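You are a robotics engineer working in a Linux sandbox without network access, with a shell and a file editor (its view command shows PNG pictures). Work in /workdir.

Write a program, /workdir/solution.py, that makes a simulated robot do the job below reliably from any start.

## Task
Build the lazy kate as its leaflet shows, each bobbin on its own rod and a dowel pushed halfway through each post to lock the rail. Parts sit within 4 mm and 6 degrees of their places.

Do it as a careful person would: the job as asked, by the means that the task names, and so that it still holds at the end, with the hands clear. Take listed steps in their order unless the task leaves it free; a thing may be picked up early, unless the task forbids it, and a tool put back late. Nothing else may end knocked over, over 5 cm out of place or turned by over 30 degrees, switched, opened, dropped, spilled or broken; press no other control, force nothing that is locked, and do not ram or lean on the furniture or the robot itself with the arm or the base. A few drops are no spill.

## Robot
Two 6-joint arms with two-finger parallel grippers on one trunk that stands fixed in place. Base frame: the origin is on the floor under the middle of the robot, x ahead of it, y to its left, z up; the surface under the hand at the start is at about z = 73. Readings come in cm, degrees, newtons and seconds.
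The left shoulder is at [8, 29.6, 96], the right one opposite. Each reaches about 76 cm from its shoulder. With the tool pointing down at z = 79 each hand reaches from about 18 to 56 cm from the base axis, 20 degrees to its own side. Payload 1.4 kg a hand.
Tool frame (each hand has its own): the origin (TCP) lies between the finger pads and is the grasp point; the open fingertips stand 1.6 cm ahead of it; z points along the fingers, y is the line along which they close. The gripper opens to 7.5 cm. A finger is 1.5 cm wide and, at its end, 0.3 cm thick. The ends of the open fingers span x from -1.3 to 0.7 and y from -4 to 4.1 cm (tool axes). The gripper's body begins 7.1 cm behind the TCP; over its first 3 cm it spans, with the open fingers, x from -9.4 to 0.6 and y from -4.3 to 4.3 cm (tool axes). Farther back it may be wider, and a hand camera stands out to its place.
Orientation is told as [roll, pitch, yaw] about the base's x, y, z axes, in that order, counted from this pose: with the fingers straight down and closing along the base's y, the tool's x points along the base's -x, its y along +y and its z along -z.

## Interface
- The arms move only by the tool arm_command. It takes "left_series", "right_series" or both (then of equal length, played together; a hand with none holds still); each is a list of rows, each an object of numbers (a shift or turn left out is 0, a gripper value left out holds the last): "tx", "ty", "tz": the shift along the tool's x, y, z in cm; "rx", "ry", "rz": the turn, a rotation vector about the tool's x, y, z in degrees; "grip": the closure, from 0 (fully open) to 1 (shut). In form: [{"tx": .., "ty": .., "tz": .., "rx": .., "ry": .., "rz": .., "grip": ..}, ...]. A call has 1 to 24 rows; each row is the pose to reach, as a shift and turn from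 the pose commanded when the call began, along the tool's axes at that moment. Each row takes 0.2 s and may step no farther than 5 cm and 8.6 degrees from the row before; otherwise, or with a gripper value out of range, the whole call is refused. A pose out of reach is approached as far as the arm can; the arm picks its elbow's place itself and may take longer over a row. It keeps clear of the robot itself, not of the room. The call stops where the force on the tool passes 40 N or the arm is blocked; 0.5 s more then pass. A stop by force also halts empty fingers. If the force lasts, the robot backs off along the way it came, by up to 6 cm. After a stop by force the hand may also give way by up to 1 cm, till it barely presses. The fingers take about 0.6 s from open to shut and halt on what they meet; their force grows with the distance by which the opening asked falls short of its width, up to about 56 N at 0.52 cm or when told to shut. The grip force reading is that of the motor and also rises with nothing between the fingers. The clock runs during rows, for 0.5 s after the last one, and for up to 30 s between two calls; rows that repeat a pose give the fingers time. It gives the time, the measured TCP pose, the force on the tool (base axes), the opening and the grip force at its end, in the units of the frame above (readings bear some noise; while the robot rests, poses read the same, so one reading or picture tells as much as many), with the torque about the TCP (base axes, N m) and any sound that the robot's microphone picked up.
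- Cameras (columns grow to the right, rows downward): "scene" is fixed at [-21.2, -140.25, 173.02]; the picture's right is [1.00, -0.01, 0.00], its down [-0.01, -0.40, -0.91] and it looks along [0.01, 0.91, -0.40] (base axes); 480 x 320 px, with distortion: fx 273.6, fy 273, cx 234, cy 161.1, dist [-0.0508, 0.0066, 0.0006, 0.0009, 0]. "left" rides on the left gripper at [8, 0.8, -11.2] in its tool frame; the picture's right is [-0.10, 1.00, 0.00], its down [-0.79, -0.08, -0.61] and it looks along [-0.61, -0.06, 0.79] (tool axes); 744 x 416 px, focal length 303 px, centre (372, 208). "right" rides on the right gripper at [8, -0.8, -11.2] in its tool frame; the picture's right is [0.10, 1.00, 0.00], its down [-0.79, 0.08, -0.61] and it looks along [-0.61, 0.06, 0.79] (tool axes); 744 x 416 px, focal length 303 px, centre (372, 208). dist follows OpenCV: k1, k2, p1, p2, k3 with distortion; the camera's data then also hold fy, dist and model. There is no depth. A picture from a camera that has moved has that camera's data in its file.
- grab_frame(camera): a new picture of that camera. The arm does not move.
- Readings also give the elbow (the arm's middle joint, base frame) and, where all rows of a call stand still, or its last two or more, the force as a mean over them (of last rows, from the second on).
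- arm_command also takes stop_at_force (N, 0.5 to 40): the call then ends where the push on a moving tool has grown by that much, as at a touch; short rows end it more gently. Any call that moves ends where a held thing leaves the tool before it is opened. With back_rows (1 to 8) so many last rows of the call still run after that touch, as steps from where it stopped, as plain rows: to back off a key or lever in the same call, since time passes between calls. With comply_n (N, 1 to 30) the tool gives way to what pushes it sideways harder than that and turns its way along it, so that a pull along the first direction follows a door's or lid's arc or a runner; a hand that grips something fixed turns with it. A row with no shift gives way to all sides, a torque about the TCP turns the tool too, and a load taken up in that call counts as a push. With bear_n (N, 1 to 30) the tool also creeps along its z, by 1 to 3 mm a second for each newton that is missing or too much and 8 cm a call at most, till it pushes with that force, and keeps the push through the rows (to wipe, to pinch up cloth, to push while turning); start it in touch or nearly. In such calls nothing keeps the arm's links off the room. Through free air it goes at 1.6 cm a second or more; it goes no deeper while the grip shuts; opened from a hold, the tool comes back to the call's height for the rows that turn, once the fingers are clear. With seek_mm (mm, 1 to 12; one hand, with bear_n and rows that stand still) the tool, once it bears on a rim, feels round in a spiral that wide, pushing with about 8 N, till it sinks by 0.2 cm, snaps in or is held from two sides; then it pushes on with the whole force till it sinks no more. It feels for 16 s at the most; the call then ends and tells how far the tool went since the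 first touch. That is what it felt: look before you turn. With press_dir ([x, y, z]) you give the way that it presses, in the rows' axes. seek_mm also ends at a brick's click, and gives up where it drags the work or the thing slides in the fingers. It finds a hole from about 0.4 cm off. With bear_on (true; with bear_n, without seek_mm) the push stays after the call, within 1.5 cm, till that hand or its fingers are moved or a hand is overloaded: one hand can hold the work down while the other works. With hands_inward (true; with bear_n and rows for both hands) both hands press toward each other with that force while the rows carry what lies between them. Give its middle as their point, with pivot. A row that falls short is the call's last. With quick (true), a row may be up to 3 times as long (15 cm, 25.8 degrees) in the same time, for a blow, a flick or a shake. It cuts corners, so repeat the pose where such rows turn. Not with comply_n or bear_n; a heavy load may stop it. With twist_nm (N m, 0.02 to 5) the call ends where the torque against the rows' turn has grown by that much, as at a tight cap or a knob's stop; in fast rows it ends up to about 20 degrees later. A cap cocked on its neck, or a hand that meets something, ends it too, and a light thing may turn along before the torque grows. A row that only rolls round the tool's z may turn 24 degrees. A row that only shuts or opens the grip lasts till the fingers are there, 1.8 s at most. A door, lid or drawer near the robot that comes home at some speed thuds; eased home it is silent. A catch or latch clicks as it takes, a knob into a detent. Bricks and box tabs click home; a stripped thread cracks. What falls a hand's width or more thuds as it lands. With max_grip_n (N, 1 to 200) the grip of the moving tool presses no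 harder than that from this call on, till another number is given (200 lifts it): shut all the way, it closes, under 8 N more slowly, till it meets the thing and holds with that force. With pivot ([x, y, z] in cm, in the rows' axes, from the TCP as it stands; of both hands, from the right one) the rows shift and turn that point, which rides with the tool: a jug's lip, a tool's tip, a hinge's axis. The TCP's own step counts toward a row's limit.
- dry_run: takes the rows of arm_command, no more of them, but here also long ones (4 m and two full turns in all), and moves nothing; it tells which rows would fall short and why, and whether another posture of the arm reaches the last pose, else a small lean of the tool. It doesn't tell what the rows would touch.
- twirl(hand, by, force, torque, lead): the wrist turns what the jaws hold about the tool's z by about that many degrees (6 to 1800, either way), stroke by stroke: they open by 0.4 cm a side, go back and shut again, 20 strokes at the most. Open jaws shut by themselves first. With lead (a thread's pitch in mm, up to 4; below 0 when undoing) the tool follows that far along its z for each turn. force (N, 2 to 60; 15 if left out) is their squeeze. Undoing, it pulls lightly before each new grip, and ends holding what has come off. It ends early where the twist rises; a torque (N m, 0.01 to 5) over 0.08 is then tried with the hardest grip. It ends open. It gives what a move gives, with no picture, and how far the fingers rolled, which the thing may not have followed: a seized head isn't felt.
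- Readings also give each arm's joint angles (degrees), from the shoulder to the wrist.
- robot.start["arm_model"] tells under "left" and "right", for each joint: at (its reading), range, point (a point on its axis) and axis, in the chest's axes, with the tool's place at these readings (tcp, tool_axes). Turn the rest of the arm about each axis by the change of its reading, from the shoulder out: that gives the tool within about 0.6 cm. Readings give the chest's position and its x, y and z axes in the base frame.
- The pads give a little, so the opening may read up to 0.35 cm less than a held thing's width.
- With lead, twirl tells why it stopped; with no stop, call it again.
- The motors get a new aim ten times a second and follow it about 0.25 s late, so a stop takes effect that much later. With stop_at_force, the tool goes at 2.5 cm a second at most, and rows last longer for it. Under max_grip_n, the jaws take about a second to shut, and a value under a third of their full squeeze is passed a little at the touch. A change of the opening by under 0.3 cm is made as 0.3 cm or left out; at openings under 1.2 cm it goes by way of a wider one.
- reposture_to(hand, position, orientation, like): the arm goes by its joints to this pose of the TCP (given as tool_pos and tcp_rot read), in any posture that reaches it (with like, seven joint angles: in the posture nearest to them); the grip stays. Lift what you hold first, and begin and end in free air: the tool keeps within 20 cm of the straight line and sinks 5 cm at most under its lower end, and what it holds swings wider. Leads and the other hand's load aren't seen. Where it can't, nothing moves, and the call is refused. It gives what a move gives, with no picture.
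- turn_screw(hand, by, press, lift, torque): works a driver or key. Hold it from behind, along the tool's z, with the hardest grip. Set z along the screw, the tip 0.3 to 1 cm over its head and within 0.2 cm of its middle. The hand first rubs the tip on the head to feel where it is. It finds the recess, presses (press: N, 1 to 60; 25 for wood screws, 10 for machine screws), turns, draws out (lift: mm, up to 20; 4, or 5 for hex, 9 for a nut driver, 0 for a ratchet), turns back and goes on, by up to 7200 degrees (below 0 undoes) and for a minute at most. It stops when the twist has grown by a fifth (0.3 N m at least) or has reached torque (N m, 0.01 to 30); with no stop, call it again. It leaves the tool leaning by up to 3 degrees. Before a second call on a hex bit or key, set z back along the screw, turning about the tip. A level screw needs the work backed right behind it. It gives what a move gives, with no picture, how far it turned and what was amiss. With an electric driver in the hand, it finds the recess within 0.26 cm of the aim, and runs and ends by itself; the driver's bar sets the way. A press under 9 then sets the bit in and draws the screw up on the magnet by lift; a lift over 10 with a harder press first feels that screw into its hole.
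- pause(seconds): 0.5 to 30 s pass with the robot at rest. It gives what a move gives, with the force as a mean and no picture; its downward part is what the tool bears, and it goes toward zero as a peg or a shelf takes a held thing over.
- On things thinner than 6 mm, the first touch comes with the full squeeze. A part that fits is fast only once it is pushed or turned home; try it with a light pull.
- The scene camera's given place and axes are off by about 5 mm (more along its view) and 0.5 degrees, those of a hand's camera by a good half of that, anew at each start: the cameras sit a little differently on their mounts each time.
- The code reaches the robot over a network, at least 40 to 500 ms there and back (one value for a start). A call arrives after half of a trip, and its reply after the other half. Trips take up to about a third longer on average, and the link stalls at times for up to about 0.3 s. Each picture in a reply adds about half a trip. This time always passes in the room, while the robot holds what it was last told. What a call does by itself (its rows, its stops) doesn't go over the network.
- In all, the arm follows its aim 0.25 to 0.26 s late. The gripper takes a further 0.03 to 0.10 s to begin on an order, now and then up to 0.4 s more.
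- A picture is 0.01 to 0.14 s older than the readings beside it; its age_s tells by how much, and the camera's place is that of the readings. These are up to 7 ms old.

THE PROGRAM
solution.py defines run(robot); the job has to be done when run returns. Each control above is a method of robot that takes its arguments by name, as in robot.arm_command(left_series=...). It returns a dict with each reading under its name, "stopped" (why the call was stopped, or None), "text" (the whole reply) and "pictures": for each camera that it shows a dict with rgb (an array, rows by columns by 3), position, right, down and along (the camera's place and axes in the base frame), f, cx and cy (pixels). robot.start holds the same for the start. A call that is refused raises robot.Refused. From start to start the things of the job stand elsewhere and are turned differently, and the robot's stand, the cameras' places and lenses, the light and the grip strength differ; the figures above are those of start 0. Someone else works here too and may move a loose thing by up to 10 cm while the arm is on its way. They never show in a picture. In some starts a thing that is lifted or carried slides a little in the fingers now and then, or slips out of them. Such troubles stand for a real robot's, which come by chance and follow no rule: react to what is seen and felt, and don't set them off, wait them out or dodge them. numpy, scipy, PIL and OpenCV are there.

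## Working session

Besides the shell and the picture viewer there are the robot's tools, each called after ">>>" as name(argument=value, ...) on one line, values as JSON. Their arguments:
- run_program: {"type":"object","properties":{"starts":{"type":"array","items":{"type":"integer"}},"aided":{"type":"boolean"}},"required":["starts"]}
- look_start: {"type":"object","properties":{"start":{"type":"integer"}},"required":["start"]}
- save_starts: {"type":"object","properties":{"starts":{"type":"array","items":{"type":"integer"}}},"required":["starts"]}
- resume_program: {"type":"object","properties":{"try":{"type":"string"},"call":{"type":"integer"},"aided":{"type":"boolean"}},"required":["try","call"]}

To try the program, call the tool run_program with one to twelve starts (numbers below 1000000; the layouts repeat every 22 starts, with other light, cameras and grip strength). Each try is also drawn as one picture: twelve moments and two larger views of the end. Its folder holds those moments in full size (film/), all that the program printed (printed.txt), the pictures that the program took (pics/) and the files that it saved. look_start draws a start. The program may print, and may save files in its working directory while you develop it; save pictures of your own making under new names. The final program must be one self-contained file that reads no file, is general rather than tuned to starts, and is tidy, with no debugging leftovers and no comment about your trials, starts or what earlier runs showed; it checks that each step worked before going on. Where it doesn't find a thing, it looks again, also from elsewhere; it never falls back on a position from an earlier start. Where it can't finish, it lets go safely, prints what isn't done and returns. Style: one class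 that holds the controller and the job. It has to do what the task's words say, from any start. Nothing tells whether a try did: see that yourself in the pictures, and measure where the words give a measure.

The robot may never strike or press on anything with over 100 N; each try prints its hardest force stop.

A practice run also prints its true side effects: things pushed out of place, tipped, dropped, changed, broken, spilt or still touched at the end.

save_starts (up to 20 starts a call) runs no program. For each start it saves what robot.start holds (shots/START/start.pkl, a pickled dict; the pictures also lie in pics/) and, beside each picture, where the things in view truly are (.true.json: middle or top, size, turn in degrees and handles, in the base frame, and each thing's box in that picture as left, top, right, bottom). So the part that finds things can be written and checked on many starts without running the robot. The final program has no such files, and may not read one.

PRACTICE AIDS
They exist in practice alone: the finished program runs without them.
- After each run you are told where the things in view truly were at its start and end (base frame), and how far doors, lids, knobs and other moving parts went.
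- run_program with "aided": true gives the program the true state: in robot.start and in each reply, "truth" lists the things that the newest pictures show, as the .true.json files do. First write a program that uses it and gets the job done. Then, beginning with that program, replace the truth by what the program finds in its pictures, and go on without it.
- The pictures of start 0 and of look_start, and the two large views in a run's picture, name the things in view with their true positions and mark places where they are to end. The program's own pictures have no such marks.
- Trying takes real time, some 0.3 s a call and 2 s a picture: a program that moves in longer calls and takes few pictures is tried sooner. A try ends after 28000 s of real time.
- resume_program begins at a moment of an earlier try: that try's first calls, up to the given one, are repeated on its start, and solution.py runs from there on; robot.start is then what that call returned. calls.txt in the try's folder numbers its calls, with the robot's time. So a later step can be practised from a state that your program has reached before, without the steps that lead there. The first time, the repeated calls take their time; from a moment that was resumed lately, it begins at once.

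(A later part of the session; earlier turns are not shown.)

```bash
cd /workdir && cat src/f_ctrl.py src/g_see.py
```

```text
class LazyKate:
    """The controller and the job. A step that does not work raises RuntimeError and is tried again."""

    def __init__(self, robot):
        self.robot = robot
        self.random = np.random.default_rng(0)
        self.left, self.right = self.arms = [make_arm(robot.start, side) for side in ('left', 'right')]
        for arm in self.arms:
            arm.foot = pose(-np.array(KIT_GUESS))
            locate(arm)
        self.board, self.table, self.leaflet = body('board', BOARD), body('table', TABLE), body('leaflet', LEAFLET)
        self.base = SimpleNamespace(name='base', solids=BASE, colour='pine', middle=1.2 * Z, frame=np.eye(4), rest=np.eye(4),
                                    seat=np.eye(4), spread=IN_FENCE, doubt=IN_FENCE, lean=0.0)
        self.steps = list_steps(self.base)
        self.parts = [part for step in self.steps for part in step]
        self.unknown = [body('unknown things', [block('room', (0, 0, 8), (70, 150, 18))])]

    @property
    def scene(self):
        return [self.board, self.base, self.table, self.leaflet] + [part for part in self.parts if part.found]

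    @property
    def missing(self):
        return [part for part in self.parts if not part.found]

    @property
    def unseated(self):
        return [part for part in self.parts if not part.seated]

    def other(self, arm):
        return self.right if arm is self.left else self.left

    # ------------------------------------------------------------ moving

    def take_in(self, reply):
        for arm in self.arms:
            arm.gap = reply[arm.side + '_finger_gap']
            follow(arm, read_pose(reply, arm.side))

    def command(self, arm, rows, **options):
        """Sends rows to one arm, and checks that what is held still is. Gives the reason of a stop, if any."""
        try:
            reply = self.robot.arm_command(**{arm.side + '_series': rows}, **options)
        except self.robot.Refused as refusal:
            raise RuntimeError(f'a move was refused: {refusal}') from refusal
        self.take_in(reply)
        self.trace(arm, rows, options, reply)
        for each in self.arms:
            if each.part and not grips_width(each, each.width):
                self.take_in(self.robot.pause(seconds=1.5))
                part, each.width = each.part, each.gap + 0.1
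                if each.gap < 0.25:
                    each.part, part.found = None, False
                raise RuntimeError(f'the {part.name} slipped in the {each.side} hand')
        return reply['stopped']

    def play(self, arm, postures, rest=1, **options):
        """Runs through true postures, one a row, or more rows where a step is too long for one."""
        aims = [reading_for(arm, joints) for joints in postures]
        aims += aims[-1:] * rest
        for _ in range(12):
            rows, at = [], arm.read
            while aims and len(rows) < 24:
                twist = twist_between(at, aims[0], at[:3, 3])
                count = int(max(np.linalg.norm(twist[:3]) / 4.5, np.linalg.norm(twist[3:]) / 8)) + 1
                at = aims.pop(0) if count == 1 else twisted(at, twist / count, at[:3, 3])
                step = inverse(arm.read) @ at
                rows.append(dict(zip(('tx', 'ty', 'tz', 'rx', 'ry', 'rz'), np.r_[step[:3, 3], turn_of(step)].tolist())))
            stopped = self.command(arm, rows, **options)
            if stopped or not aims:
                return stopped
        return 'the way is too long'

    def slide(self, arm, tool, step=0.6, stir=0.0, **options):
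        """Moves the tool in a straight line, or circling round that line by stir."""
        start = arm.tool
        twist = twist_between(start, tool, start[:3, 3])
        count = max(int(np.ceil(max(np.linalg.norm(twist[:3]), np.linalg.norm(twist[3:]) / 2.5) / step)), 22 if stir else 1)
        shifts = stirring(count, stir, unit(twist[:3]))
        tools = [shifted(twisted(start, twist * (k + 1) / count, start[:3, 3]), shifts[k]) for k in range(count)]
        return self.play(arm, joints_for(arm, np.array(tools)), **options)

    def approach(self, arm, tool, way, beyond=0.0, stir=0.0, **options):
        """Backs off and comes up to a pose along a way: the joints' friction then leaves the same error each time."""
        marks = [-1.0, -1.5, -1.4, -1.1, -0.85, -0.6, -0.4, -0.2, 0.0]
        shifts = [way * mark for mark in marks]
        if stir:
            shifts += [way * 0.2, *(np.linspace(0.4, beyond - 0.15, 30)[:, None] * way + stirring(30, stir, way)), way * beyond]
        else:
            shifts += [way * mark for mark in np.linspace(0, beyond, int(beyond / 0.2) + 1)[1:]]
        return self.play(arm, joints_for(arm, np.array([shifted(tool, shift) for shift in shifts])), rest=0, **options)

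    def bear(self, arm, way, force, **options):
        """Pushes along a way with a force."""
        return self.command(arm, [{}] * 6, bear_n=force, press_dir=(way @ arm.tool[:3, :3]).tolist(), **options)

    def set_gap(self, arm, gap, force=200):
        if abs(gap - arm.gap) > 0.2:
            self.command(arm, [{'grip': float(np.clip(1 - gap / FULL_GAP, 0, 1))}], max_grip_n=force)

    def room_for(self, arm, joints, gap, skip=(), load=None):
        """For each posture, the clearance of an arm, and of a load, from the things and from postures that proved barred."""
        things = without(self.scene, [*skip, arm.part]) + self.unknown + [body('trunk', TRUNK, arm.foot)]
        barred = [np.linalg.norm((joints - posture) * JOINT_LEVERS, axis=-1) - 2 for posture in arm.barred]
        return np.min([clearance(arm_balls(arm, joints, gap, load), things)] + barred, 0)

    def waypoints(self, arm, ends, count):
        """Postures that may lead from one to another: backed off, raised, and a number at random between the two."""
        tools = tool_at(arm, ends)
        lifts = np.array([(0, -a, -b, a + b - c, 0, 0) for a, b, c in ((8, 0, 0), (18, 0, 8), (30, -8, 15))])
        raised = ends[:, None] + lifts
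        near = [shifted(tool @ pose((0, 0, -back)), rise * Z) for tool in tools for back in (0, 4, 9) for rise in (0, 4, 8, 14)]
        joints = np.vstack([*raised, raised.mean(0), joints_for(arm, np.array(near))])
        if count:
            between = tool_at(arm, ends[0] + self.random.uniform(-0.1, 1.1, (count, 1)) * (ends[1] - ends[0]))
            between[:, :3, 3] += self.random.uniform((-14, -8, 0), (8, 8, 18), (count, 3))
            joints = np.vstack([joints, joints_for(arm, between)]) + self.random.normal(0, 5, (len(joints) + count, 6))
        return joints[(joint_room(arm.linkage, joints) > 5) & (tool_at(arm, joints)[:, 2, 3] < 42)]

    def find_route(self, arm, goal):
        """Postures on a free way to a goal, or None. Passing near things or low between the loose parts counts as a risk."""
        load, ends, others = load_balls(arm), np.array([arm.joints, goal]), own_balls(self.other(arm))

        def measure(joints):
            balls = arm_balls(arm, joints, arm.gap, load)
            room = np.minimum(self.room_for(arm, joints, arm.gap, load=load), ball_clearance(balls, others) - 2.5)
            return room, lowest(balls), tool_at(arm, joints)[:, :3, 3]

        end_room, end_height, end_places = measure(ends)

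        def risk(joints):
            room, height, places = measure(joints)
            away = places[:, None] - end_places
            gained = (room[:, None] - end_room + 0.3) / (0.2 * np.linalg.norm(away, axis=-1) + 0.01)
            leeway = np.maximum(gained.max(1), (room - 1) / 1.5)
            climb = (end_height - 4 + 0.8 * np.linalg.norm(away[..., :2], axis=-1)).min(1)
            low = height < np.minimum(climb, LOOSE_HEIGHT)
            return np.where(leeway > 0.1, 80 * np.maximum(1 - leeway, 0) ** 2 + 50 * low, np.inf)

        nodes, known, path = ends, {}, None
        for count, bearable in ((0, 12), (30, 30), (60, 60), (120, np.inf)):
            nodes = np.vstack([nodes, self.waypoints(arm, ends, count)])
            risks = risk(nodes)
            nodes, risks = nodes[np.isfinite(risks)], risks[np.isfinite(risks)]
            path, worst = cheapest_path(nodes, risks, risk, known)
            if worst < bearable:
                break
        self.note('route', arm.side, count, round(worst, 1), path and len(path))
        return nodes[path] if path else None

    def paced(self, arm, route):
        """A route as postures one row apart, which lie closer together where it is tight."""
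        postures = []
        for start, end in zip(route, route[1:]):
            fine = np.linspace(start, end, int(np.linalg.norm((end - start) * JOINT_LEVERS) / 0.5) + 2)
            tools = tool_at(arm, fine)
            room = self.room_for(arm, fine[::4], arm.gap, load=load_balls(arm)).repeat(4)[:len(fine) - 1]
            shifts = np.linalg.norm(np.diff(tools[:, :3, 3], axis=0), axis=1)
            turns = np.degrees(np.linalg.norm(np.diff(tools[:, :3, :3], axis=0), axis=(1, 2)) / np.sqrt(2))
            rows = np.r_[0, np.cumsum(np.maximum(shifts, turns / 1.8) / np.clip(0.8 + 0.55 * room, 1.0, 3.6))]
            marks = np.linspace(0, rows[-1], int(rows[-1]) + 2)[1:]
            postures += [start + (end - start) * share for share in np.interp(marks, rows, np.linspace(0, 1, len(rows)))]
        return postures

    def travel(self, arm, tool, may_park=True):
        """Takes the tool to a pose by a free way, if need be after parking the other arm."""
        goal = joints_for(arm, tool)
        if np.abs(goal - arm.joints).max() < 0.2:
            return
        route = self.find_route(arm, goal)
        if route is None and may_park and not self.other(arm).part:
            self.park(self.other(arm))
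            route = self.find_route(arm, goal)
        if route is None:
            raise RuntimeError(f'there is no free way for the {arm.side} arm')
        postures = self.paced(arm, route)
        stopped = self.play(arm, postures, rest=2)
        if stopped or np.linalg.norm(arm.tool[:3, 3] - tool[:3, 3]) > 2.5:
            reached = np.argmin(np.linalg.norm((postures - arm.joints) * JOINT_LEVERS, axis=1))
            arm.barred.append(postures[min(reached + 2, len(postures) - 1)])
            raise RuntimeError(f'the {arm.side} arm did not arrive: {stopped}')

    def park(self, arm):
        side = 1 if arm is self.left else -1
        home = arm.foot @ pose((28, 34 * side, 102), tool_axes(15, -10 * side))
        if np.linalg.norm(arm.tool[:3, 3] - home[:3, 3]) > 2:
            self.travel(arm, home, may_park=False)

    def make_way(self, arm, tools, gap):
        """Parks the other arm if it stands near some poses of this one."""
        balls = arm_balls(arm, joints_for(arm, np.array(tools)), gap, load_balls(arm))
        if ball_clearance(balls, own_balls(self.other(arm))).min() < 5:
            self.park(self.other(arm))

    # ------------------------------------------------------------ looking

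    def snap(self, arm):
        """A picture from a hand's camera, with the fingers and the other arm masked."""
        view = make_view(self.robot.grab_frame(camera=arm.side)['pictures'][arm.side])
        follow(arm, view.frame @ inverse(arm.read_camera))
        view.arm, view.frame = arm, arm.tool @ arm.camera
        hide_fingers(view, arm.tool, arm.gap)
        other = self.other(arm)
        hide_balls(view, arm_balls(other, other.joints, other.gap))
        return view

    def look(self, arm):
        """Takes a picture and corrects the arm's errors by the base and the stands in it."""
        arm.view = self.snap(arm)
        self.anchor(arm, arm.view)
        return arm.view

    def anchor(self, arm, view):
        guess = view.frame = arm.tool @ arm.camera
        slopes = error_slopes(arm, guess[:3, 3])
        prior = 3 * slopes @ arm.spread @ slopes.T + spread_of(0.1, 0.3)
        search = np.clip(8 * np.sqrt(prior[3:, 3:].trace()), 8, 45)
        fit = fit_camera(view, [self.board, self.base], self.scene, prior, search)
        anchored = fit.share > 0.6 and fit.share * fit.count > 30
        twist = twist_between(guess, view.frame, guess[:3, 3])
        self.note('anchor', arm.side, round(fit.share, 2), fit.count, twist)
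        if anchored:
            absorb(arm, slopes, twist, prior, fit.spread)
        else:
            view.frame = guess
        return anchored

    def vantage(self, arm, points, distances, merit, skip=(), blockers=None, avoid=None):
        """A free tool pose from which the camera shows some points well, and if it can the base too, with its score.

        merit rates the lines of sight; things in skip are seen through; blockers are balls that hide the points,
        and avoid those that the arm keeps away from; both are the other arm if left out.
        """
        points = np.atleast_2d(points).astype(float)
        target = points.mean(0)
        axes = np.array([tool_axes(tilt, heading) for tilt in (-10, 5, 20, 35, 50, 65) for heading in range(-120, 121, 15)])
        spots = np.array([carry(arm.camera, unit(np.array([side, -0.3, 1])) * distance)
                          for side in (-0.45, 0, 0.45) for distance in distances])
        tools = np.tile(np.eye(4), (len(axes) * len(spots), 1, 1))
        tools[:, :3, :3] = axes.repeat(len(spots), 0)
        tools[:, :3, 3] = target - (spots @ axes.transpose(0, 2, 1)).reshape(-1, 3)
        tools = np.concatenate([arm.tool[None], tools])
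        joints = joints_for(arm, tools)
        slack = joint_room(arm.linkage, joints)
        tools, joints, slack = tools[slack > 6], joints[slack > 6], slack[slack > 6]
        cameras = tools @ arm.camera
        eyes = cameras[:, :3, 3]

        def framed(places):
            local = (places - eyes[:, None]) @ cameras[:, :3, :3]
            across, down = np.abs(local[..., 0]) / local[..., 2], local[..., 1] / local[..., 2]
            between = across < (arm.gap / 2 - 0.9) / 14
            return (local[..., 2] > 0) & (across < 1.1) & (down > -0.63) & ((down < -0.17) | between & (down < 0.25))

        seen = framed(points)
        blockers = own_balls(self.other(arm)) if blockers is None else blockers
        avoid = blockers if avoid is None else avoid
        for k, point in enumerate(points):
            rays, lengths = unit(eyes - point), np.linalg.norm(eyes - point, axis=1)
            along = np.clip(rays @ (blockers[:, :3] - point).T, 0, lengths[:, None])
            beside = np.linalg.norm(blockers[:, :3] - point, axis=1) ** 2 + along * (along - 2 * rays @ (blockers[:, :3] - point).T)
            seen[:, k] &= np.all(beside > (blockers[:, 3] + 0.3) ** 2, axis=1)
            seen[:, k] &= cast(without(self.scene, skip), point, rays)[0] > lengths
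        corners = np.array([(x, y, BASE_TOP) for x in (-5.6, 5.6) for y in (-15.5, -5, 5, 15.5)])
        score = (10 * seen.mean(1) + 3 * np.sqrt(framed(corners).mean(1)) + np.minimum(slack, 15) / 15
                 - np.linalg.norm(eyes - target, axis=1) / 8 - np.linalg.norm((joints - arm.joints) * JOINT_LEVERS, axis=1) / 60)
        score += merit(unit(target - eyes)) - np.linalg.norm(carry(arm.foot, arm.linkage.foot) - target) / 15
        for batch in np.array_split(np.argsort(-score), len(score) // 40 + 1):
            balls = arm_balls(arm, joints[batch], arm.gap)
            good = (self.room_for(arm, joints[batch], arm.gap) > 2.5) & (ball_clearance(balls, avoid) > 5.5)
            good &= seen[batch].any(1) & (lowest(balls) > LOOSE_HEIGHT + 1)
            if good.any():
                best = batch[np.argmax(good)]
                return SimpleNamespace(arm=arm, tool=tools[best], score=score[best])
        return None

    def view_of(self, points, distances, merit, skip=()):
        """A view of some points by the free hand that can show them best. None if neither can."""
        places = [self.vantage(arm, points, distances, merit, skip) for arm in self.arms if not arm.part]
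        best = max(filter(None, places), key=lambda place: place.score, default=None)
        if best is None:
            return None
        self.travel(best.arm, best.tool)
        return self.look(best.arm)

    def find_kit(self):
        """Finds where each camera sits on its hand and where the kit lies."""
        for arm in self.arms:
            self.set_gap(arm, FULL_GAP)
        for arm, side in zip(self.arms, (1, -1)):
            self.travel(arm, pose((-17, 24 * side, 27), tool_axes(5, -25 * side)))
        for arm, side in zip(self.arms, (1, -1)):
            for x, y, z, tilt, heading in ((-17, 24, 27, 5, -25), (-20, 20, 31, 12, -10), (-14, 28, 30, 0, -45)):
                self.travel(arm, pose((x, y * side, z), tool_axes(tilt, heading * side)))
                if self.find_base(arm):
                    break
            else:
                raise RuntimeError(f'the {arm.side} camera did not find the base')
        self.unknown = []

    def find_base(self, arm):
        view = self.snap(arm)
        mount = fit_mount([view, make_view(self.robot.start['pictures'][arm.side])], [arm.gap] * 2, arm.read_camera)
        arm.camera = arm.camera if mount is None else mount
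        self.note('mount', arm.side, mount is not None, twist_between(arm.read_camera, arm.camera, arm.camera[:3, 3]))
        guess = view.frame = arm.tool @ arm.camera
        hide_fingers(view, arm.tool, arm.gap)
        best = (0.5, None)
        for shift in sorted(((x, y, 0) for x in range(-12, 13, 4) for y in range(-24, 25, 4)), key=np.linalg.norm):
            view.frame = shifted(guess, shift)
            fit = fit_camera(view, [self.board, self.base], self.scene, spread_of(3, 3), 25)
            best = max(best, (fit.share * (fit.count > 150), view.frame), key=lambda pair: pair[0])
            if best[0] > 0.68:
                break
        self.note('kit', best[0], shift)
        if best[1] is None:
            return False
        shift = BASE_TOP * Z - carry(guess @ inverse(best[1]), BASE_TOP * Z)
        for each in self.arms if arm is self.left else [arm]:
            each.foot = shifted(each.foot, shift * (1, 1, 0))
            locate(each)
        return self.anchor(arm, view)

    def fit_resting(self, part, views, frame, rest, spread):
        slopes = error_slopes(views[0].arm, carry(frame, part.middle))
        prior = spread + 0.3 * slopes @ views[0].arm.spread @ slopes.T + spread_of(0.005, 0.02)
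        return fit_body(views, part, self.scene, frame, rest, prior)

    def sight(self, part, views, spread=None, least=0.0):
        """Corrects the pose of a part that no hand holds. Tells whether it is there, or None if the views can't tell.

        With a spread, it is also looked for that far around. least is a share of its outline that must be found.
        """
        if spread is None:
            fit = self.fit_resting(part, views, part.frame, part.rest, part.spread)
        else:
            starts = [scan_body(views, part, self.scene, carry(part.frame, part.middle), spread), part.frame, part.rest]
            fit = max((self.fit_resting(part, views, start, part.rest, part.spread + 0.25 * spread)
                       for start in starts if start is not None), key=support_of)
        there = verdict(part, fit) and bool(fit.share > least)
        self.note('sight', part.name, there, round(fit.share, 2), fit.count, twist_between(part.rest, fit.frame, carry(part.rest, part.middle)))
        if there:
            part.frame, part.doubt = fit.frame, fit.spread
        return there

    def sight_held(self, arm, view):
        """Corrects the pose of the part in a hand by that hand's own view or by the other's. Gives the fit."""
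        part = arm.part
        guess, centre = part.frame, carry(part.frame, part.middle)
        slopes = error_slopes(arm, centre, float(view.arm is not arm), 1.0)
        prior = 2 * slopes @ arm.spread @ slopes.T + spread_of(0.03, 0.1)
        fit = fit_body([view], part, self.scene, guess, guess, prior)
        there = verdict(part, fit)
        self.note('held', 'own' if view.arm is arm else 'witness', part.name, there, round(fit.share, 2), fit.count, twist_between(guess, fit.frame, centre))
        if there:
            absorb(arm, slopes, twist_between(guess, fit.frame, centre), prior, fit.spread)
        return fit

    def track_held(self, arm, views, jolt=1.0):
        """Finds how the part lies in the fingers now, and tells whether that worked.

        It may have sunk or swung in them; jolt tells how much it was shaken.
        """
        part, to_kit, across = arm.part, np.kron(np.eye(2), arm.tool[:3, :3]), arm.tool[:3, 1]
        arm.spread[HOLD, HOLD] += jolt ** 2 * hold_spread(0.12, 1.5)
        last, down = part.frame, across * across[2] - Z

        def fitted(frame):
            slopes = error_slopes(arm, carry(frame, part.middle), 0.0, 1.0)
            return fit_body(views, part, self.scene, frame, frame, slopes @ arm.spread @ slopes.T + spread_of(0.06, 0.3))

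        def worth(fit):
            twist = twist_between(last, fit.frame, arm.tool[:3, 3])
            pinched_at = place_balls(arm.tool, np.array([(0, 0, 0, 0.9), (0, 0, 1, 0.6)]))
            if not verdict(part, fit) or clearance(pinched_at, [body('', part.solids, fit.frame)]) > 0 or twist[2] > 1:
                return -np.inf
            return evidence(part, fit) - np.linalg.norm(twist[3:]) / 6 - np.linalg.norm(twist[:3] - down * max(twist[:3] @ down, 0)) * 4

        kept = best = fitted(last)
        for spreads, sinkings in ((((0.6, 6), (1.0, 20), (2.0, 12), (0.6, 40)), np.arange(0.4, 3.3, 0.4)), (((0.5, 5),), (-0.3, 0.3))):
            starts = [scan_body(views, part, self.scene, arm.tool[:3, 3], to_kit @ hold_spread(*spread) @ to_kit.T) for spread in spreads]
            starts += [shifted(part.frame, down * sinking) for sinking in sinkings]
            best = max([best] + [fitted(start) for start in starts if start is not None], key=worth)
            if worth(best) < evidence(part, kept) + 3 + 0.025 * kept.count:
                break
            part.frame = best.frame
        if part.frame is not last:
            self.note('SLID', twist_between(arm.hold, inverse(arm.tool) @ best.frame, np.zeros(3)), round(evidence(part, kept)), round(worth(best)))
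            set_hold(arm, best.frame, 0.3, 3)
        fits = [self.sight_held(arm, view) for view in views]
        return any(verdict(part, fit) for fit in fits) or not any(map(is_absent, fits))

    def fit_loose(self, part, view, guess, spread):
        """Fits a part near a guess, and if that leaves a doubt looks for it as far around as a spread allows."""
        fit = self.fit_resting(part, [view], guess, guess, spread)
        if is_clear(part, fit):
            return fit
        start = scan_body([view], body(part.name, part.solids, guess), without(self.scene, [part]), carry(guess, part.middle), spread)
        return fit if start is None else max(fit, self.fit_resting(part, [view], start, guess, spread), key=support_of)

    def fit_tilted(self, part, view, guess):
        """Fits a part that may lean any way. One view hardly tells its distance, so it is put where it first meets a thing."""
        fit = self.fit_loose(part, view, guess, TUMBLED)
        ray = unit(carry(fit.frame, part.middle) - view.frame[:3, 3])
        frames = np.array([shifted(fit.frame, ray * step) for step in np.arange(-3, 3, 0.1)])
        rooms = clearance(place_balls(frames, shape_balls(part.solids)), without(self.scene, [part]))
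        resting = frames[np.argmax(rooms < 0)]
        return self.fit_resting(part, [view], resting, resting, spread_of(0.1, 4))

    def detect(self, part, view):
        """Looks for a part where it last was and anywhere else in a view. Tells whether it was seen whole and well.

        It is taken to lie level unless only a tilt, as against a stand, explains what the view shows.
        """
        if is_entered(part) and verdict(part, self.sight_seated(part, [view])):
            return True
        best, part.found, well = 0.0, False, False
        gains, on_paper = colour_gains(view, self.scene, part.colour)
        balls, others = shape_balls(part.solids), [other for other in self.parts if other.found]
        guesses = [guess for guess in guess_poses(view, part, gains, on_paper, [self.board, self.base, self.table])
                   if clearance(place_balls(guess, balls), others) > -0.3]
        for guess, tilted in [(guess, False) for guess in [part.rest] + guesses[:7]] + [(guess, True) for guess in guesses[:3]]:
            if tilted and well:
                break
            fit = self.fit_tilted(part, view, guess) if tilted else self.fit_loose(part, view, guess, LYING)
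            centre = carry(guess, part.middle)
            twist = twist_between(guess, fit.frame, centre)
            score = fit.count * (fit.share - (0.3 if part.colour == 'steel' else 0.6))
            score -= 2 + 0.14 * fit.count if tilted else 1.5 * np.linalg.norm(twist[3:5])
            coloured = part.colour == 'steel' or match_silhouette(view, part, fit.frame, gains, 1)[0] > 8
            room = clearance(place_balls(fit.frame, balls), others)
            self.note('detect', part.name, 'tilted' * tilted, round(fit.share, 2), fit.count, round(score, 1), coloured, round(room, 2), carry(fit.frame, part.middle), twist[3:])
            if verdict(part, fit) and coloured and room > -0.3 and score > best:
                best, part.frame, part.found, part.loose = score, fit.frame, True, True
                part.rest = fit.frame if tilted else twisted(guess, twist * (1, 1, 0, 0, 0, 1), centre)
                part.spread, well = 0.2 * TUMBLED if tilted else LYING, fit.share > 0.8 and fit.count > 45
        return well and shows(view, extremes(part), without(self.scene, [part])).all()

    def look_closer(self, part):
        """Views a part that was only glimpsed from nearer by, until it is seen well or proves not to be there."""
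        shun = []
        while part.found and len(shun) < 2:
            view = self.view_of(extremes(part), (21, 28, 37), novelty(shun), [part])
            if view is None or self.detect(part, view):
                return
            shun.append(unit(carry(part.frame, part.middle) - view.frame[:3, 3]))

    def search(self):
        """Looks over the table, from ever new places, until each missing part is found and has been seen whole."""
        spots = np.array([(x, y, 1.5) for x in range(-18, 23, 4) for y in range(-60, 47, 4)])
        spots[:, 2] += BASE_TOP * np.all(np.abs(spots[:, :2]) < BASE[0].half[:2] + 1, axis=1)
        looks, eyes = np.zeros(len(spots)), []
        while self.missing:
            if len(eyes) > 24:
                raise RuntimeError(f'the {self.missing[0].name} was not found')
            last = carry(self.missing[0].frame, self.missing[0].middle)
            cost = np.linalg.norm((spots - last)[:, :2], axis=1) + 35 * looks
            first = spots[np.argmin(cost)]
            near = (np.linalg.norm(spots - first, axis=1) < 16) & (cost < cost.min() + 20)
            view = self.view_of(spots[near], (30, 37, 44), novelty([unit(first - eye) for eye in eyes[-5:]]))
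            looks += 0.4 * near
            eyes.append(first + 30 * Z if view is None else view.frame[:3, 3])
            if view is None:
                continue
            looks += 0.8 * shows(view, spots, self.scene)
            for part in [part for part in self.missing if not self.detect(part, view)]:
                self.look_closer(part)
```

```bash
cd /workdir && cat src/h_grasp.py
```

```text
    # ------------------------------------------------------------ gripping

    def rate_grips(self, arm, part, grips, frame, path, play):
        """Scores of grips, by the part's twins, with the part at a pose and shifted along a path."""
        tools = (frame @ part.twins @ grips.poses[:, None]).reshape(-1, 4, 4)
        gaps = np.minimum(grips.widths + play, FULL_GAP).repeat(len(part.twins))
        stations = [tools, tools @ pose((0, 0, -2.5)), tools @ pose((0, 0, -5))] + [pose(shift) @ tools for shift in path]
        alive, score = np.arange(len(tools)), np.zeros(len(tools))
        slack = np.full(len(tools), 25.0)
        for station in stations:
            joints = joints_for(arm, station[alive])
            slack[alive] = np.minimum(slack[alive], joint_room(arm.linkage, joints))
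            score[alive] -= np.abs(joints[:, 4]) / 60 / len(stations)
            alive = alive[slack[alive] > grips.slack]
        for station in stations:
            if len(alive):
                joints = joints_for(arm, station[alive])
                room = self.room_for(arm, joints, gaps[alive], [part])
                score[alive] += np.minimum(room, 1.5) * 2 / len(stations)
                alive = alive[room > grips.margin]
        if len(alive):
            shut = grips.widths.repeat(len(part.twins))[alive]
            alive = alive[self.room_for(arm, joints_for(arm, tools[alive]), shut, [part]) > grips.margin - 0.1]
        result = np.full(len(tools), -np.inf)
        result[alive] = (score + slack / 12)[alive]
        return result.reshape(len(grips.poses), -1)

    def choices(self, part, leeway):
        """For each arm the grips that it may use on a part: only the present one while the part is held."""
        for arm in self.arms:
            if arm.part is part:
                return [(arm, loosened(grip_table([(inverse(arm.hold), arm.width, 0.0)], -0.15, 1.5), leeway))]
        return [(arm, loosened(part.grips, leeway)) for arm in self.arms]

    def rate_start(self, arm, part, grips):
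        if arm.part is part:
            return np.where(np.arange(len(part.twins)) == 0, 0.0, -np.inf)[None]
        path = [] if is_entered(part) else [part.lift * Z]
        scores = self.rate_grips(arm, part, grips, part.frame, path, TAKING_PLAY) + grips.merits[:, None]
        tools = part.frame @ part.twins @ grips.poses[:, None]
        for failed in part.failures:
            scores -= 0.8 * np.exp(-(np.linalg.norm((tools - failed) * (3, 3, 3, 1), axis=(2, 3)) / 2) ** 2)
        return scores

    def rate_seat(self, arm, part, grips):
        """Scores of grips, by drops and twins, for sliding a part onto its seat."""
        way, top = part.seat[:3, 2], misfit(part).height if is_caught(part) else part.depth + part.hover
        return np.array([self.rate_grips(arm, part, grips, aim_for(part, drop), [way * (top - drop) * share for share in (0.3, 1)],
                                         LEAVING_PLAY) - 0.4 * drop for drop in part.drops])

    def plan_direct(self, part, leeway):
        """The best way to bring a part to its seat in one grip, or None."""
        plans = []
        for arm, grips in self.choices(part, leeway):
            starts, seats = self.rate_start(arm, part, grips), self.rate_seat(arm, part, grips)
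            if is_entered(part):
                alike = [nearest_twin(part, part.seat, part.frame @ twin) for twin in part.twins]
                nearer = np.array(part.drops) < max(misfit(part).height - 1.0, part.drops[0] + 0.01)
                total = starts + seats[:, :, alike] + np.where(nearer, 0, -20 if arm.part else -np.inf)[:, None, None]
                drop, kind, first = np.unravel_index(np.argmax(total), total.shape)
                last = alike[first]
            else:
                total = starts.max(1)[:, None] + seats
                drop, kind, last = np.unravel_index(np.argmax(total), total.shape)
                first = np.argmax(starts[kind])
            plans.append(SimpleNamespace(score=total.max(), arm=arm, grip=part.twins[first] @ grips.poses[kind],
                                         width=grips.widths[kind], twin=part.twins[last] @ inverse(part.twins[first]),
                                         drop=part.drops[drop], stop=None))
        best = max(plans, key=lambda plan: plan.score)
        return best if np.isfinite(best.score) else None

    def free_stops(self, part):
        """Poses in which a part could be set down on the mat, clear of everything."""
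        balls, things = shape_balls(part.solids), without(self.scene, [part])
        raised = [body('', BOARD[1:])] + without(things, [self.board, self.table])
        level = [frame for up in part.ups if np.abs(up).max() == 1 for frame in resting_poses(part, up, 30)]
        stops = np.array([shifted(frame, (x, y, 0)) for x in (-15, -9, 0, 10, 16) for y in range(-36, 37, 6) for frame in level])
        return stops[clearance(place_balls(stops, balls), raised) > 2.5]

    def plan_detour(self, part, leeway, aimless=False):
        """The best way to set a part down so that it can be taken anew, or None; aimless, to set it down anywhere."""
        starts = [(arm, grips, self.rate_start(arm, part, grips)) for arm, grips in self.choices(part, leeway)]
        if not any(np.isfinite(start).any() for _, _, start in starts):
            return None
        stops, anew, plans = self.free_stops(part), loosened(part.grips, leeway), []
        seats = [self.rate_seat(arm, part, anew).max((0, 2)) + anew.merits for arm in self.arms]
        for stop in stops[self.random.permutation(len(stops))[:40]]:
            scores = {arm.side: self.rate_grips(arm, part, anew, stop, [3 * Z], TAKING_PLAY) for arm in self.arms}
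            onward = 0.0 if aimless else max((scores[arm.side].max(1) + seat).max() for arm, seat in zip(self.arms, seats))
            for arm, grips, start in starts:
                placing = (self.rate_grips(arm, part, grips, shifted(stop, 0.3 * Z), [3 * Z], LEAVING_PLAY) if arm.part
                           else scores[arm.side])
                total = start.max(1)[:, None] + placing
                kind, last = np.unravel_index(np.argmax(total), total.shape)
                first = np.argmax(start[kind])
                steady = -3 * (part.round and abs(stop[2, 2]) < 0.5)
                plans.append(SimpleNamespace(score=total.max() + onward + steady, arm=arm, width=grips.widths[kind],
                                             grip=part.twins[first] @ grips.poses[kind],
                                             stop=stop @ part.twins[last] @ inverse(part.twins[first])))
        return max((plan for plan in plans if np.isfinite(plan.score)), key=lambda plan: plan.score, default=None)

    def plan(self, part):
        """How to go on with a part: in one grip if that can be done, and with as much room as can be had."""
        plan = (self.plan_direct(part, 0) or self.plan_direct(part, 0.2) or self.plan_detour(part, 0.1)
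                or self.plan_direct(part, 0.45) or self.plan_detour(part, 0.45) or self.plan_detour(part, 0.6, aimless=True))
        if plan is None:
            part.found = any(arm.part is part for arm in self.arms)
            raise RuntimeError(f'no hand can get at the {part.name}')
        return plan

    def still_there(self, part, view):
        """Checks a part, and the loose ones next to it, against a view. Tells whether all are about where they were.

        A long part that was moved along itself still shows much of its outline, so more of it is asked for.
        """
        before, middle = part.frame, carry(part.frame, part.middle)
        for other in [part] + without(self.parts, [part]):
            near = np.linalg.norm(carry(other.frame, other.middle) - middle) < 12 + other.span / 2
            if other is part or near and other.found and other.loose and other.alarms < 3:
                least = 0.85 - 0.1 * other.alarms if other is part and part.loose and part.span > 20 else 0.0
                if self.sight(other, [view], SHIFTED, least) is False:
                    other.found, other.alarms = False, other.alarms + 1
        return not self.missing and np.linalg.norm(twist_between(before, part.frame, middle)[:3]) < 1.0

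    def take(self, part, plan):
        """Grips a part, and lifts it unless it is on its way in. Tells whether that worked."""
        arm, gap, entered = plan.arm, min(plan.width + TAKING_PLAY, FULL_GAP), is_entered(part)

        def short_by(distance):
            return part.frame @ plan.grip @ pose((0, 0, -distance))

        part.failures.append(short_by(0))
        self.make_way(arm, [short_by(6), short_by(0), shifted(short_by(0), 5 * Z)], gap)
        if gap < arm.gap and self.room_for(arm, arm.joints, gap) < 1:
            self.park(arm)
        self.set_gap(arm, min(gap, arm.gap))
        self.travel(arm, short_by(5.5))
        self.set_gap(arm, gap)
        if not self.still_there(part, self.look(arm)):
            return False
        self.slide(arm, short_by(2.5), 1.0)
        if self.still_there(part, self.look(arm)):
            self.slide(arm, short_by(0), stop_at_force=15)
            miss = carry(inverse(arm.tool), short_by(0)[:3, 3])
            self.note('miss', miss)
            if 0.25 < np.hypot(miss[0], miss[2]) < 1:
                self.slide(arm, short_by(0), stop_at_force=15)
            self.set_gap(arm, 0, part.force)
            if grips_width(arm, plan.width):
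                arm.part, arm.width = part, plan.width
                part.failures.pop()
                set_hold(arm, pinched(arm.tool, part.frame, plan.grip), 0.15, 2.0)
                if not entered:
                    self.slide(arm, shifted(arm.tool, part.lift * Z))
                self.check_hold(arm, [self.look(arm)])
                return True
            self.note('GRIP FAILED', arm.gap, plan.width)
            self.set_gap(arm, gap)
        self.slide(arm, arm.tool @ pose((0, 0, -4)), 0.8)
        return False

    def let_go(self, arm):
        """Opens the fingers a little and draws them back until they are clear."""
        arm.part = None
        self.set_gap(arm, arm.gap + LEAVING_PLAY)
        tools = np.array([arm.tool @ pose((0, 0, -back)) for back in (5.5, 6.5, 7.5)])
        joints = joints_for(arm, tools)
        room = np.minimum(self.room_for(arm, joints, arm.gap), 2.0) - 10 * (joint_room(arm.linkage, joints) < 3)
        self.slide(arm, tools[np.argmax(room)], 0.8)

    def set_down(self, part, plan):
        """Lays the held part on the mat."""
        arm = plan.arm
        self.make_way(arm, [plan.stop @ inverse(arm.hold)], arm.gap)
        self.travel(arm, shifted(plan.stop, 3 * Z) @ inverse(arm.hold))
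        self.track_held(arm, [self.look(arm)])
        self.slide(arm, shifted(plan.stop, -0.1 * Z) @ inverse(arm.hold), 0.3, stop_at_force=8)
        self.let_go(arm)
        part.frame = part.rest = shifted(plan.stop, (part.frame - plan.stop)[:3, 3] * (1, 1, 0))
        part.spread, part.loose = LYING, True
        self.still_there(part, self.look(arm))

    def put_away(self, arm, choosy=True):
        """Frees a hand. A part that does not sit in its host is set down: on a free spot if choosy, else right below."""
        if not is_caught(arm.part):
            plan = self.plan_detour(arm.part, 0.6, aimless=True) if choosy else None
            if plan:
                self.set_down(arm.part, plan)
                return
            if choosy:
                self.park(arm)
            self.slide(arm, shifted(arm.tool, -(lowest(own_balls(arm)) + 1) * Z), stop_at_force=8)
            arm.part.found = False
        self.let_go(arm)

    def check_hold(self, arm, views, jolt=1.0):
        """Tracks the held part. If it lies in the fingers in no way that can be made out, it is put away to be taken anew."""
        part = arm.part
        if not self.track_held(arm, views, jolt):
            self.put_away(arm)
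            part.found = False
            raise RuntimeError(f'the {part.name} was lost from sight in the {arm.side} hand')

    def fetch(self, part):
        """Gets a part into a hand in a grip that can seat it. Gives the plan for that."""
        for _ in range(10):
            self.search()
            plan = self.plan(part)
            self.note('PLAN', part.name, plan.arm.side, round(plan.score, 1), 'grip', plan.grip[:3, 3], 'toolz', (part.frame @ plan.grip)[:3, 2], 'drop', getattr(plan, 'drop', None), 'stop', None if plan.stop is None else plan.stop[:3, 2:].T)
            if plan.arm.part is not part:
                if not self.take(part, plan) or plan.stop is None:
                    continue
            if plan.stop is None:
                return plan
            self.set_down(part, plan)
        raise RuntimeError(f'the {part.name} could not be picked up')
```

```bash
cd /workdir && cat src/i_job.py
```

```text
    # ------------------------------------------------------------ joining

    def watch(self, arm, part, tools):
        """Puts the other hand's camera where it sees the joint from the side while this arm goes through some poses."""
        joints, way, mouths = joints_for(arm, np.array(tools)), part.seat[:3, 2], meeting_points(part, part.depth)
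        rises = (0.1, 1, 3) if part.hosts[0] is self.base or part.through else (0.3, 2, -2, -4, -6)
        place = self.vantage(self.other(arm), [mouth + way * rise for mouth in mouths for rise in rises], (22, 26, 31, 36),
                             crossing(way, mouths.mean(0) - (tools[0] @ arm.camera)[:3, 3]),
                             [part] + without(part.hosts, [self.base]), arm_balls(arm, joints, arm.gap + 1).reshape(-1, 4),
                             arm_balls(arm, joints, arm.gap + 1, load_balls(arm)).reshape(-1, 4))
        if place:
            self.travel(place.arm, place.tool)

    def sight_hosts(self, part, views, steady=False):
        """Corrects the poses of a part's hosts. steady tells that nothing has touched them since they were surveyed."""
        off = misfit(part)
        touching = off.height < part.depth + 0.3 and off.aside < 3
        for host in part.hosts:
            if host is self.base:
                self.sight(host, views)
                continue
            if steady:
                fit = self.fit_resting(host, views, host.frame, host.frame, host.doubt + wobble(host.middle, 0.01, 0.05 * host.lean))
                self.note('steady', host.name, round(fit.share, 2), fit.count, twist_between(host.frame, fit.frame, carry(host.frame, host.length * Z)))
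                if verdict(host, fit):
                    host.frame = fit.frame
                if verdict(host, fit) is not False:
                    continue
            if touching or host.lean > 1 or self.sight(host, views) is False:
                self.sight(host, views, wobble(host.middle, 0.05, (2.5, 2.5, 0.5)))

    def survey(self, part):
        """Views a part's hosts from more and more sides, until it is sure where their mouths are."""
        for arm in self.arms:
            if arm.part:
                self.park(arm)
        for host in part.hosts:
            host.doubt = host.spread
        points = [carry(host.frame, share * host.length * Z) for host in part.hosts for share in (0.45, 0.75, 1)]
        views = [self.look(arm) for arm in self.arms]
        while True:
            self.audit(part.hosts, views)
            self.sight_hosts(part, views)
            doubt = mouth_doubt(part)
            self.note('SURVEY', len(views), doubt, self.truth(part.hosts[0]))
            if np.linalg.norm(doubt) < 0.035 or len(views) > 5:
                return
            view = self.view_of(points, (20, 25, 31), crossing(part.seat[:3, 2], doubt), part.hosts)
            if view is None or any(np.linalg.norm((view.frame - other.frame)[:3, 3]) < 3 for other in views):
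                return
            views.append(view)

    def observe(self, arm, jolt=1.0, steady=False):
        """Updates the held part and its hosts by both cameras."""
        views = [self.look(arm), self.look(self.other(arm))]
        self.check_hold(arm, views, jolt)
        self.sight_hosts(arm.part, views, steady)
        self.note('OFF', vars(misfit(arm.part)), self.truth(arm.part), '| host', self.truth(arm.part.hosts[0]), 'doubt', mouth_doubt(arm.part))

    def enter(self, arm, part, aim, stir):
        """Lines the held part up with its hosts and starts it in, circling by stir.

        A host that may stay leaning after a miss has to be surveyed anew, so there is only one attempt.
        """
        way, in_base = -part.seat[:3, 2], part.hosts[0] is self.base
        for attempt in range(3 if part.hosts[0].lean < 1 else 1):
            self.observe(arm, 1.0, not attempt)
            self.approach(arm, aim(part.depth + 1.8), way, stop_at_force=15)
            self.observe(arm, 0.5, not attempt)
            for _ in range(5):
                self.approach(arm, aim(part.depth + 0.55), way, stop_at_force=15)
                self.observe(arm, 0.2, not attempt)
                error = cross(aim(part.depth + 0.55)[:3, 3] - arm.tool[:3, 3], way)
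                self.note('ERR', error)
                if np.linalg.norm(error) < 0.12:
                    break
            self.approach(arm, aim(part.depth), way, 1.0, max(stir, 0.2 * (attempt > 0)), stop_at_force=12)
            self.observe(arm)
            if in_base and not is_entered(part):
                self.bear(arm, way, 12, seek_mm=4)
                self.observe(arm)
            if is_caught(part):
                return
            self.slide(arm, aim(part.depth + part.hover), 0.4, stop_at_force=20)
        raise RuntimeError(f'the {part.name} does not go in')

    def push_home(self, arm, part, aim, drop):
        """Slides the held part on to where it is let go."""
        way = -part.seat[:3, 2]
        for attempt in range(5):
            if attempt % 2 and not drop:
                self.bear(arm, way, 6 + 7 * attempt)
            else:
                self.slide(arm, aim(drop or -0.15), 0.6 if part.depth > 5 else 0.3, 0.2 * (attempt > 1), stop_at_force=12)
            self.observe(arm)
            if not is_caught(part):
                self.slide(arm, aim(part.depth + part.hover), 0.4, stop_at_force=20)
                raise RuntimeError(f'the {part.name} hangs on its way in')
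            if misfit(part).height - drop < (1.0 if drop else 0.17 + 0.12 * attempt) or host_lean(part) > 4.5:
                return

    def push_through(self, arm, part, plan):
        """Slides the held part on through its host. It is straightened first and kept circling, so that it does not jam."""
        seat = aim_for(part, 0)
        for attempt in range(5):
            for height, stir in ((misfit(part).height, 0.0), (plan.drop, 0.12 + 0.03 * attempt)):
                self.slide(arm, seat @ pose(height * Z) @ plan.twin @ inverse(arm.hold), 0.3, stir, stop_at_force=12)
                self.observe(arm)
                if host_lean(part) < 1.5:
                    seat = aim_for(part, 0)
            if abs(misfit(part).height - plan.drop) < (0.5 if plan.drop else 0.11 + 0.02 * attempt) and host_lean(part) < 2:
                return

    def sight_seated(self, part, views):
        """Looks for a part all along its way in, but first where it was let go and on its seat. Gives the best fit."""
        last, way = part.frame, part.seat[:3, 2]
        along = np.outer(np.r_[way, 0, 0, 0], np.r_[way, 0, 0, 0])
        spread = wobble(part.seat[:3, :3] @ part.middle, 0.1, 1.5) + spread_of(0.12, 1) + 0.2 * along
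        fits = []
        for frame in (last, aim_for(part, 0)):
            part.frame = frame
            start = scan_body(views, part, self.scene, carry(frame, part.middle), spread_of(0.25, 2) + 0.8 * along)
            fits.append(self.fit_resting(part, views, frame if start is None else start, frame, spread))
        best = max(fits, key=support_of)
        part.frame = best.frame
        frames = [shifted(best.frame, way * (height - misfit(part).height))
                  for height in np.arange(-2.4 * part.through, part.depth, 0.6)]
        other = max((self.fit_resting(part, views, frame, frame, spread) for frame in frames), key=support_of)
        self.note('seated', part.name, [(round(fit.share, 2), fit.count, round(float(way @ (fit.frame - part.seat)[:3, 3]), 2)) for fit in fits + [other]])
        if support_of(other) > 1.15 * support_of(best) + 3:
            best = other
        part.found = bool(verdict(part, best))
        part.frame = part.rest = best.frame if part.found else last
        part.spread, part.doubt = spread, best.spread
        return best

    def confirm(self, part):
        """Finds out where a part that was let go has come to rest, from more sides if need be. Tells whether it is home.

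        A part that has no stop is always measured from the side as well.
        """
        views, way, shun = [self.look(arm) for arm in self.arms], part.seat[:3, 2], []
        while True:
            sure = is_clear(part, self.sight_seated(part, views)) and way @ part.doubt[:3, :3] @ way < 0.15 ** 2
            measure = part.through and abs(misfit(part).height) < 0.6
            if sure and (shun or not measure) or len(shun) > 3:
                break
            shun += [unit(part.seat[:3, 3] - view.frame[:3, 3]) for view in views]
            merit = broadside(way) if sure else novelty(shun)
            view = self.view_of(extremes(part), (18, 22, 27, 33), merit, [part])
            if view is None:
                break
            views = views * part.found + [view]
        self.sight_hosts(part, views)
        self.note('CONFIRM', part.name, part.found, vars(misfit(part)), self.truth(part), 'axial %.2f' % np.sqrt(way @ part.doubt[:3, :3] @ way))
        return part.found and is_home(part)

    def recheck(self, part):
        """Takes a part that was seated for unseated unless it is seen to be home still."""
        part.seated = False
        if self.confirm(part):
            settle(part)

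    def audit(self, parts, views):
        """Makes sure that the seated ones among some parts have not been knocked from their places."""
        for part in parts:
            if part.seated and is_absent(self.fit_resting(part, views, part.frame, part.rest, part.spread)):
                self.note('AUDIT', part.name)
                self.recheck(part)
                if not part.seated:
                    raise RuntimeError(f'the {part.name} has come out again')

    def join(self, part, plan, stir):
        """Puts the held part on its seat, or as near as this grip allows, and lets go. Tells whether it is home."""
        arm = plan.arm

        def aim(height):
            return aim_for(part, height) @ plan.twin @ inverse(arm.hold)

        top = misfit(part).height if is_caught(part) else part.depth + part.hover
        tools = [aim(height) for height in np.linspace(top, plan.drop, 4)]
        self.make_way(arm, tools, arm.gap + 1)
        if not is_entered(part):
            self.travel(arm, tools[0])
        elif not is_caught(part):
            self.slide(arm, tools[0], 0.4, stop_at_force=20)
        self.watch(arm, part, tools + [tools[-1] @ pose((0, 0, -5))])
        if not is_entered(part):
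            self.enter(arm, part, aim, stir)
        if part.through:
            self.push_through(arm, part, plan)
        else:
            self.push_home(arm, part, aim, plan.drop)
        self.let_go(arm)
        part.loose = False
        if plan.drop and not part.through:
            part.frame = aim_for(part, 0) @ plan.twin
        return self.confirm(part)

    # ------------------------------------------------------------ the job

    def install(self, part):
        """Makes one attempt to bring a part home, from wherever it is now."""
        for arm in self.arms:
            if arm.part and arm.part is not part:
                self.put_away(arm)
        self.search()
        if not is_entered(part) and part.hosts[0] is not self.base:
            self.survey(part)
        home = is_home(part) and all(arm.part is not part for arm in self.arms)
        if not home and not self.join(part, self.fetch(part), 0.2 * (part.through or part.attempts > 2)):
            raise RuntimeError(f'the {part.name} does not sit right')
        settle(part)
        self.audit(without(self.parts, [part]), [arm.view for arm in self.arms])

    def assemble(self):
        """Fits the parts in the leaflet's order, and goes back to any that has come out again."""
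        while self.unseated:
            part = self.unseated[0]
            part.attempts += 1
            self.note('STEP' if part.attempts == 1 else 'AGAIN', part.name, self.save(part) if part.attempts == 1 else '')
            try:
                self.install(part)
            except RuntimeError as error:
                self.note('TROUBLE', error)
                if part.attempts > 15:
                    raise

    def leave(self):
        """Sets down what is still held and takes both hands away."""
        for attempt in range(4):
            for arm in sorted(self.arms, key=lambda arm: (not arm.part, -arm.tool[2, 3])):
                try:
                    if arm.part:
                        self.put_away(arm, attempt < 2)
                    self.park(arm)
                except RuntimeError as error:
                    print(f'The {arm.side} hand is not clear yet: {error}.')

    def build(self):
        """Follows the leaflet step by step, and then checks the parts that a hand may have brushed since."""
        try:
            if self.unknown:
                self.find_kit()
            self.assemble()
            self.note('STEP', 'inspection', self.save(None))
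            for part in self.parts[-5:-1]:
                self.recheck(part)
                self.assemble()
            print('The lazy kate is built.')
        except RuntimeError as error:
            print(f'Stopped because {error}. Not fitted:', ', '.join(part.name for part in self.unseated))
        finally:
            self.leave()
```

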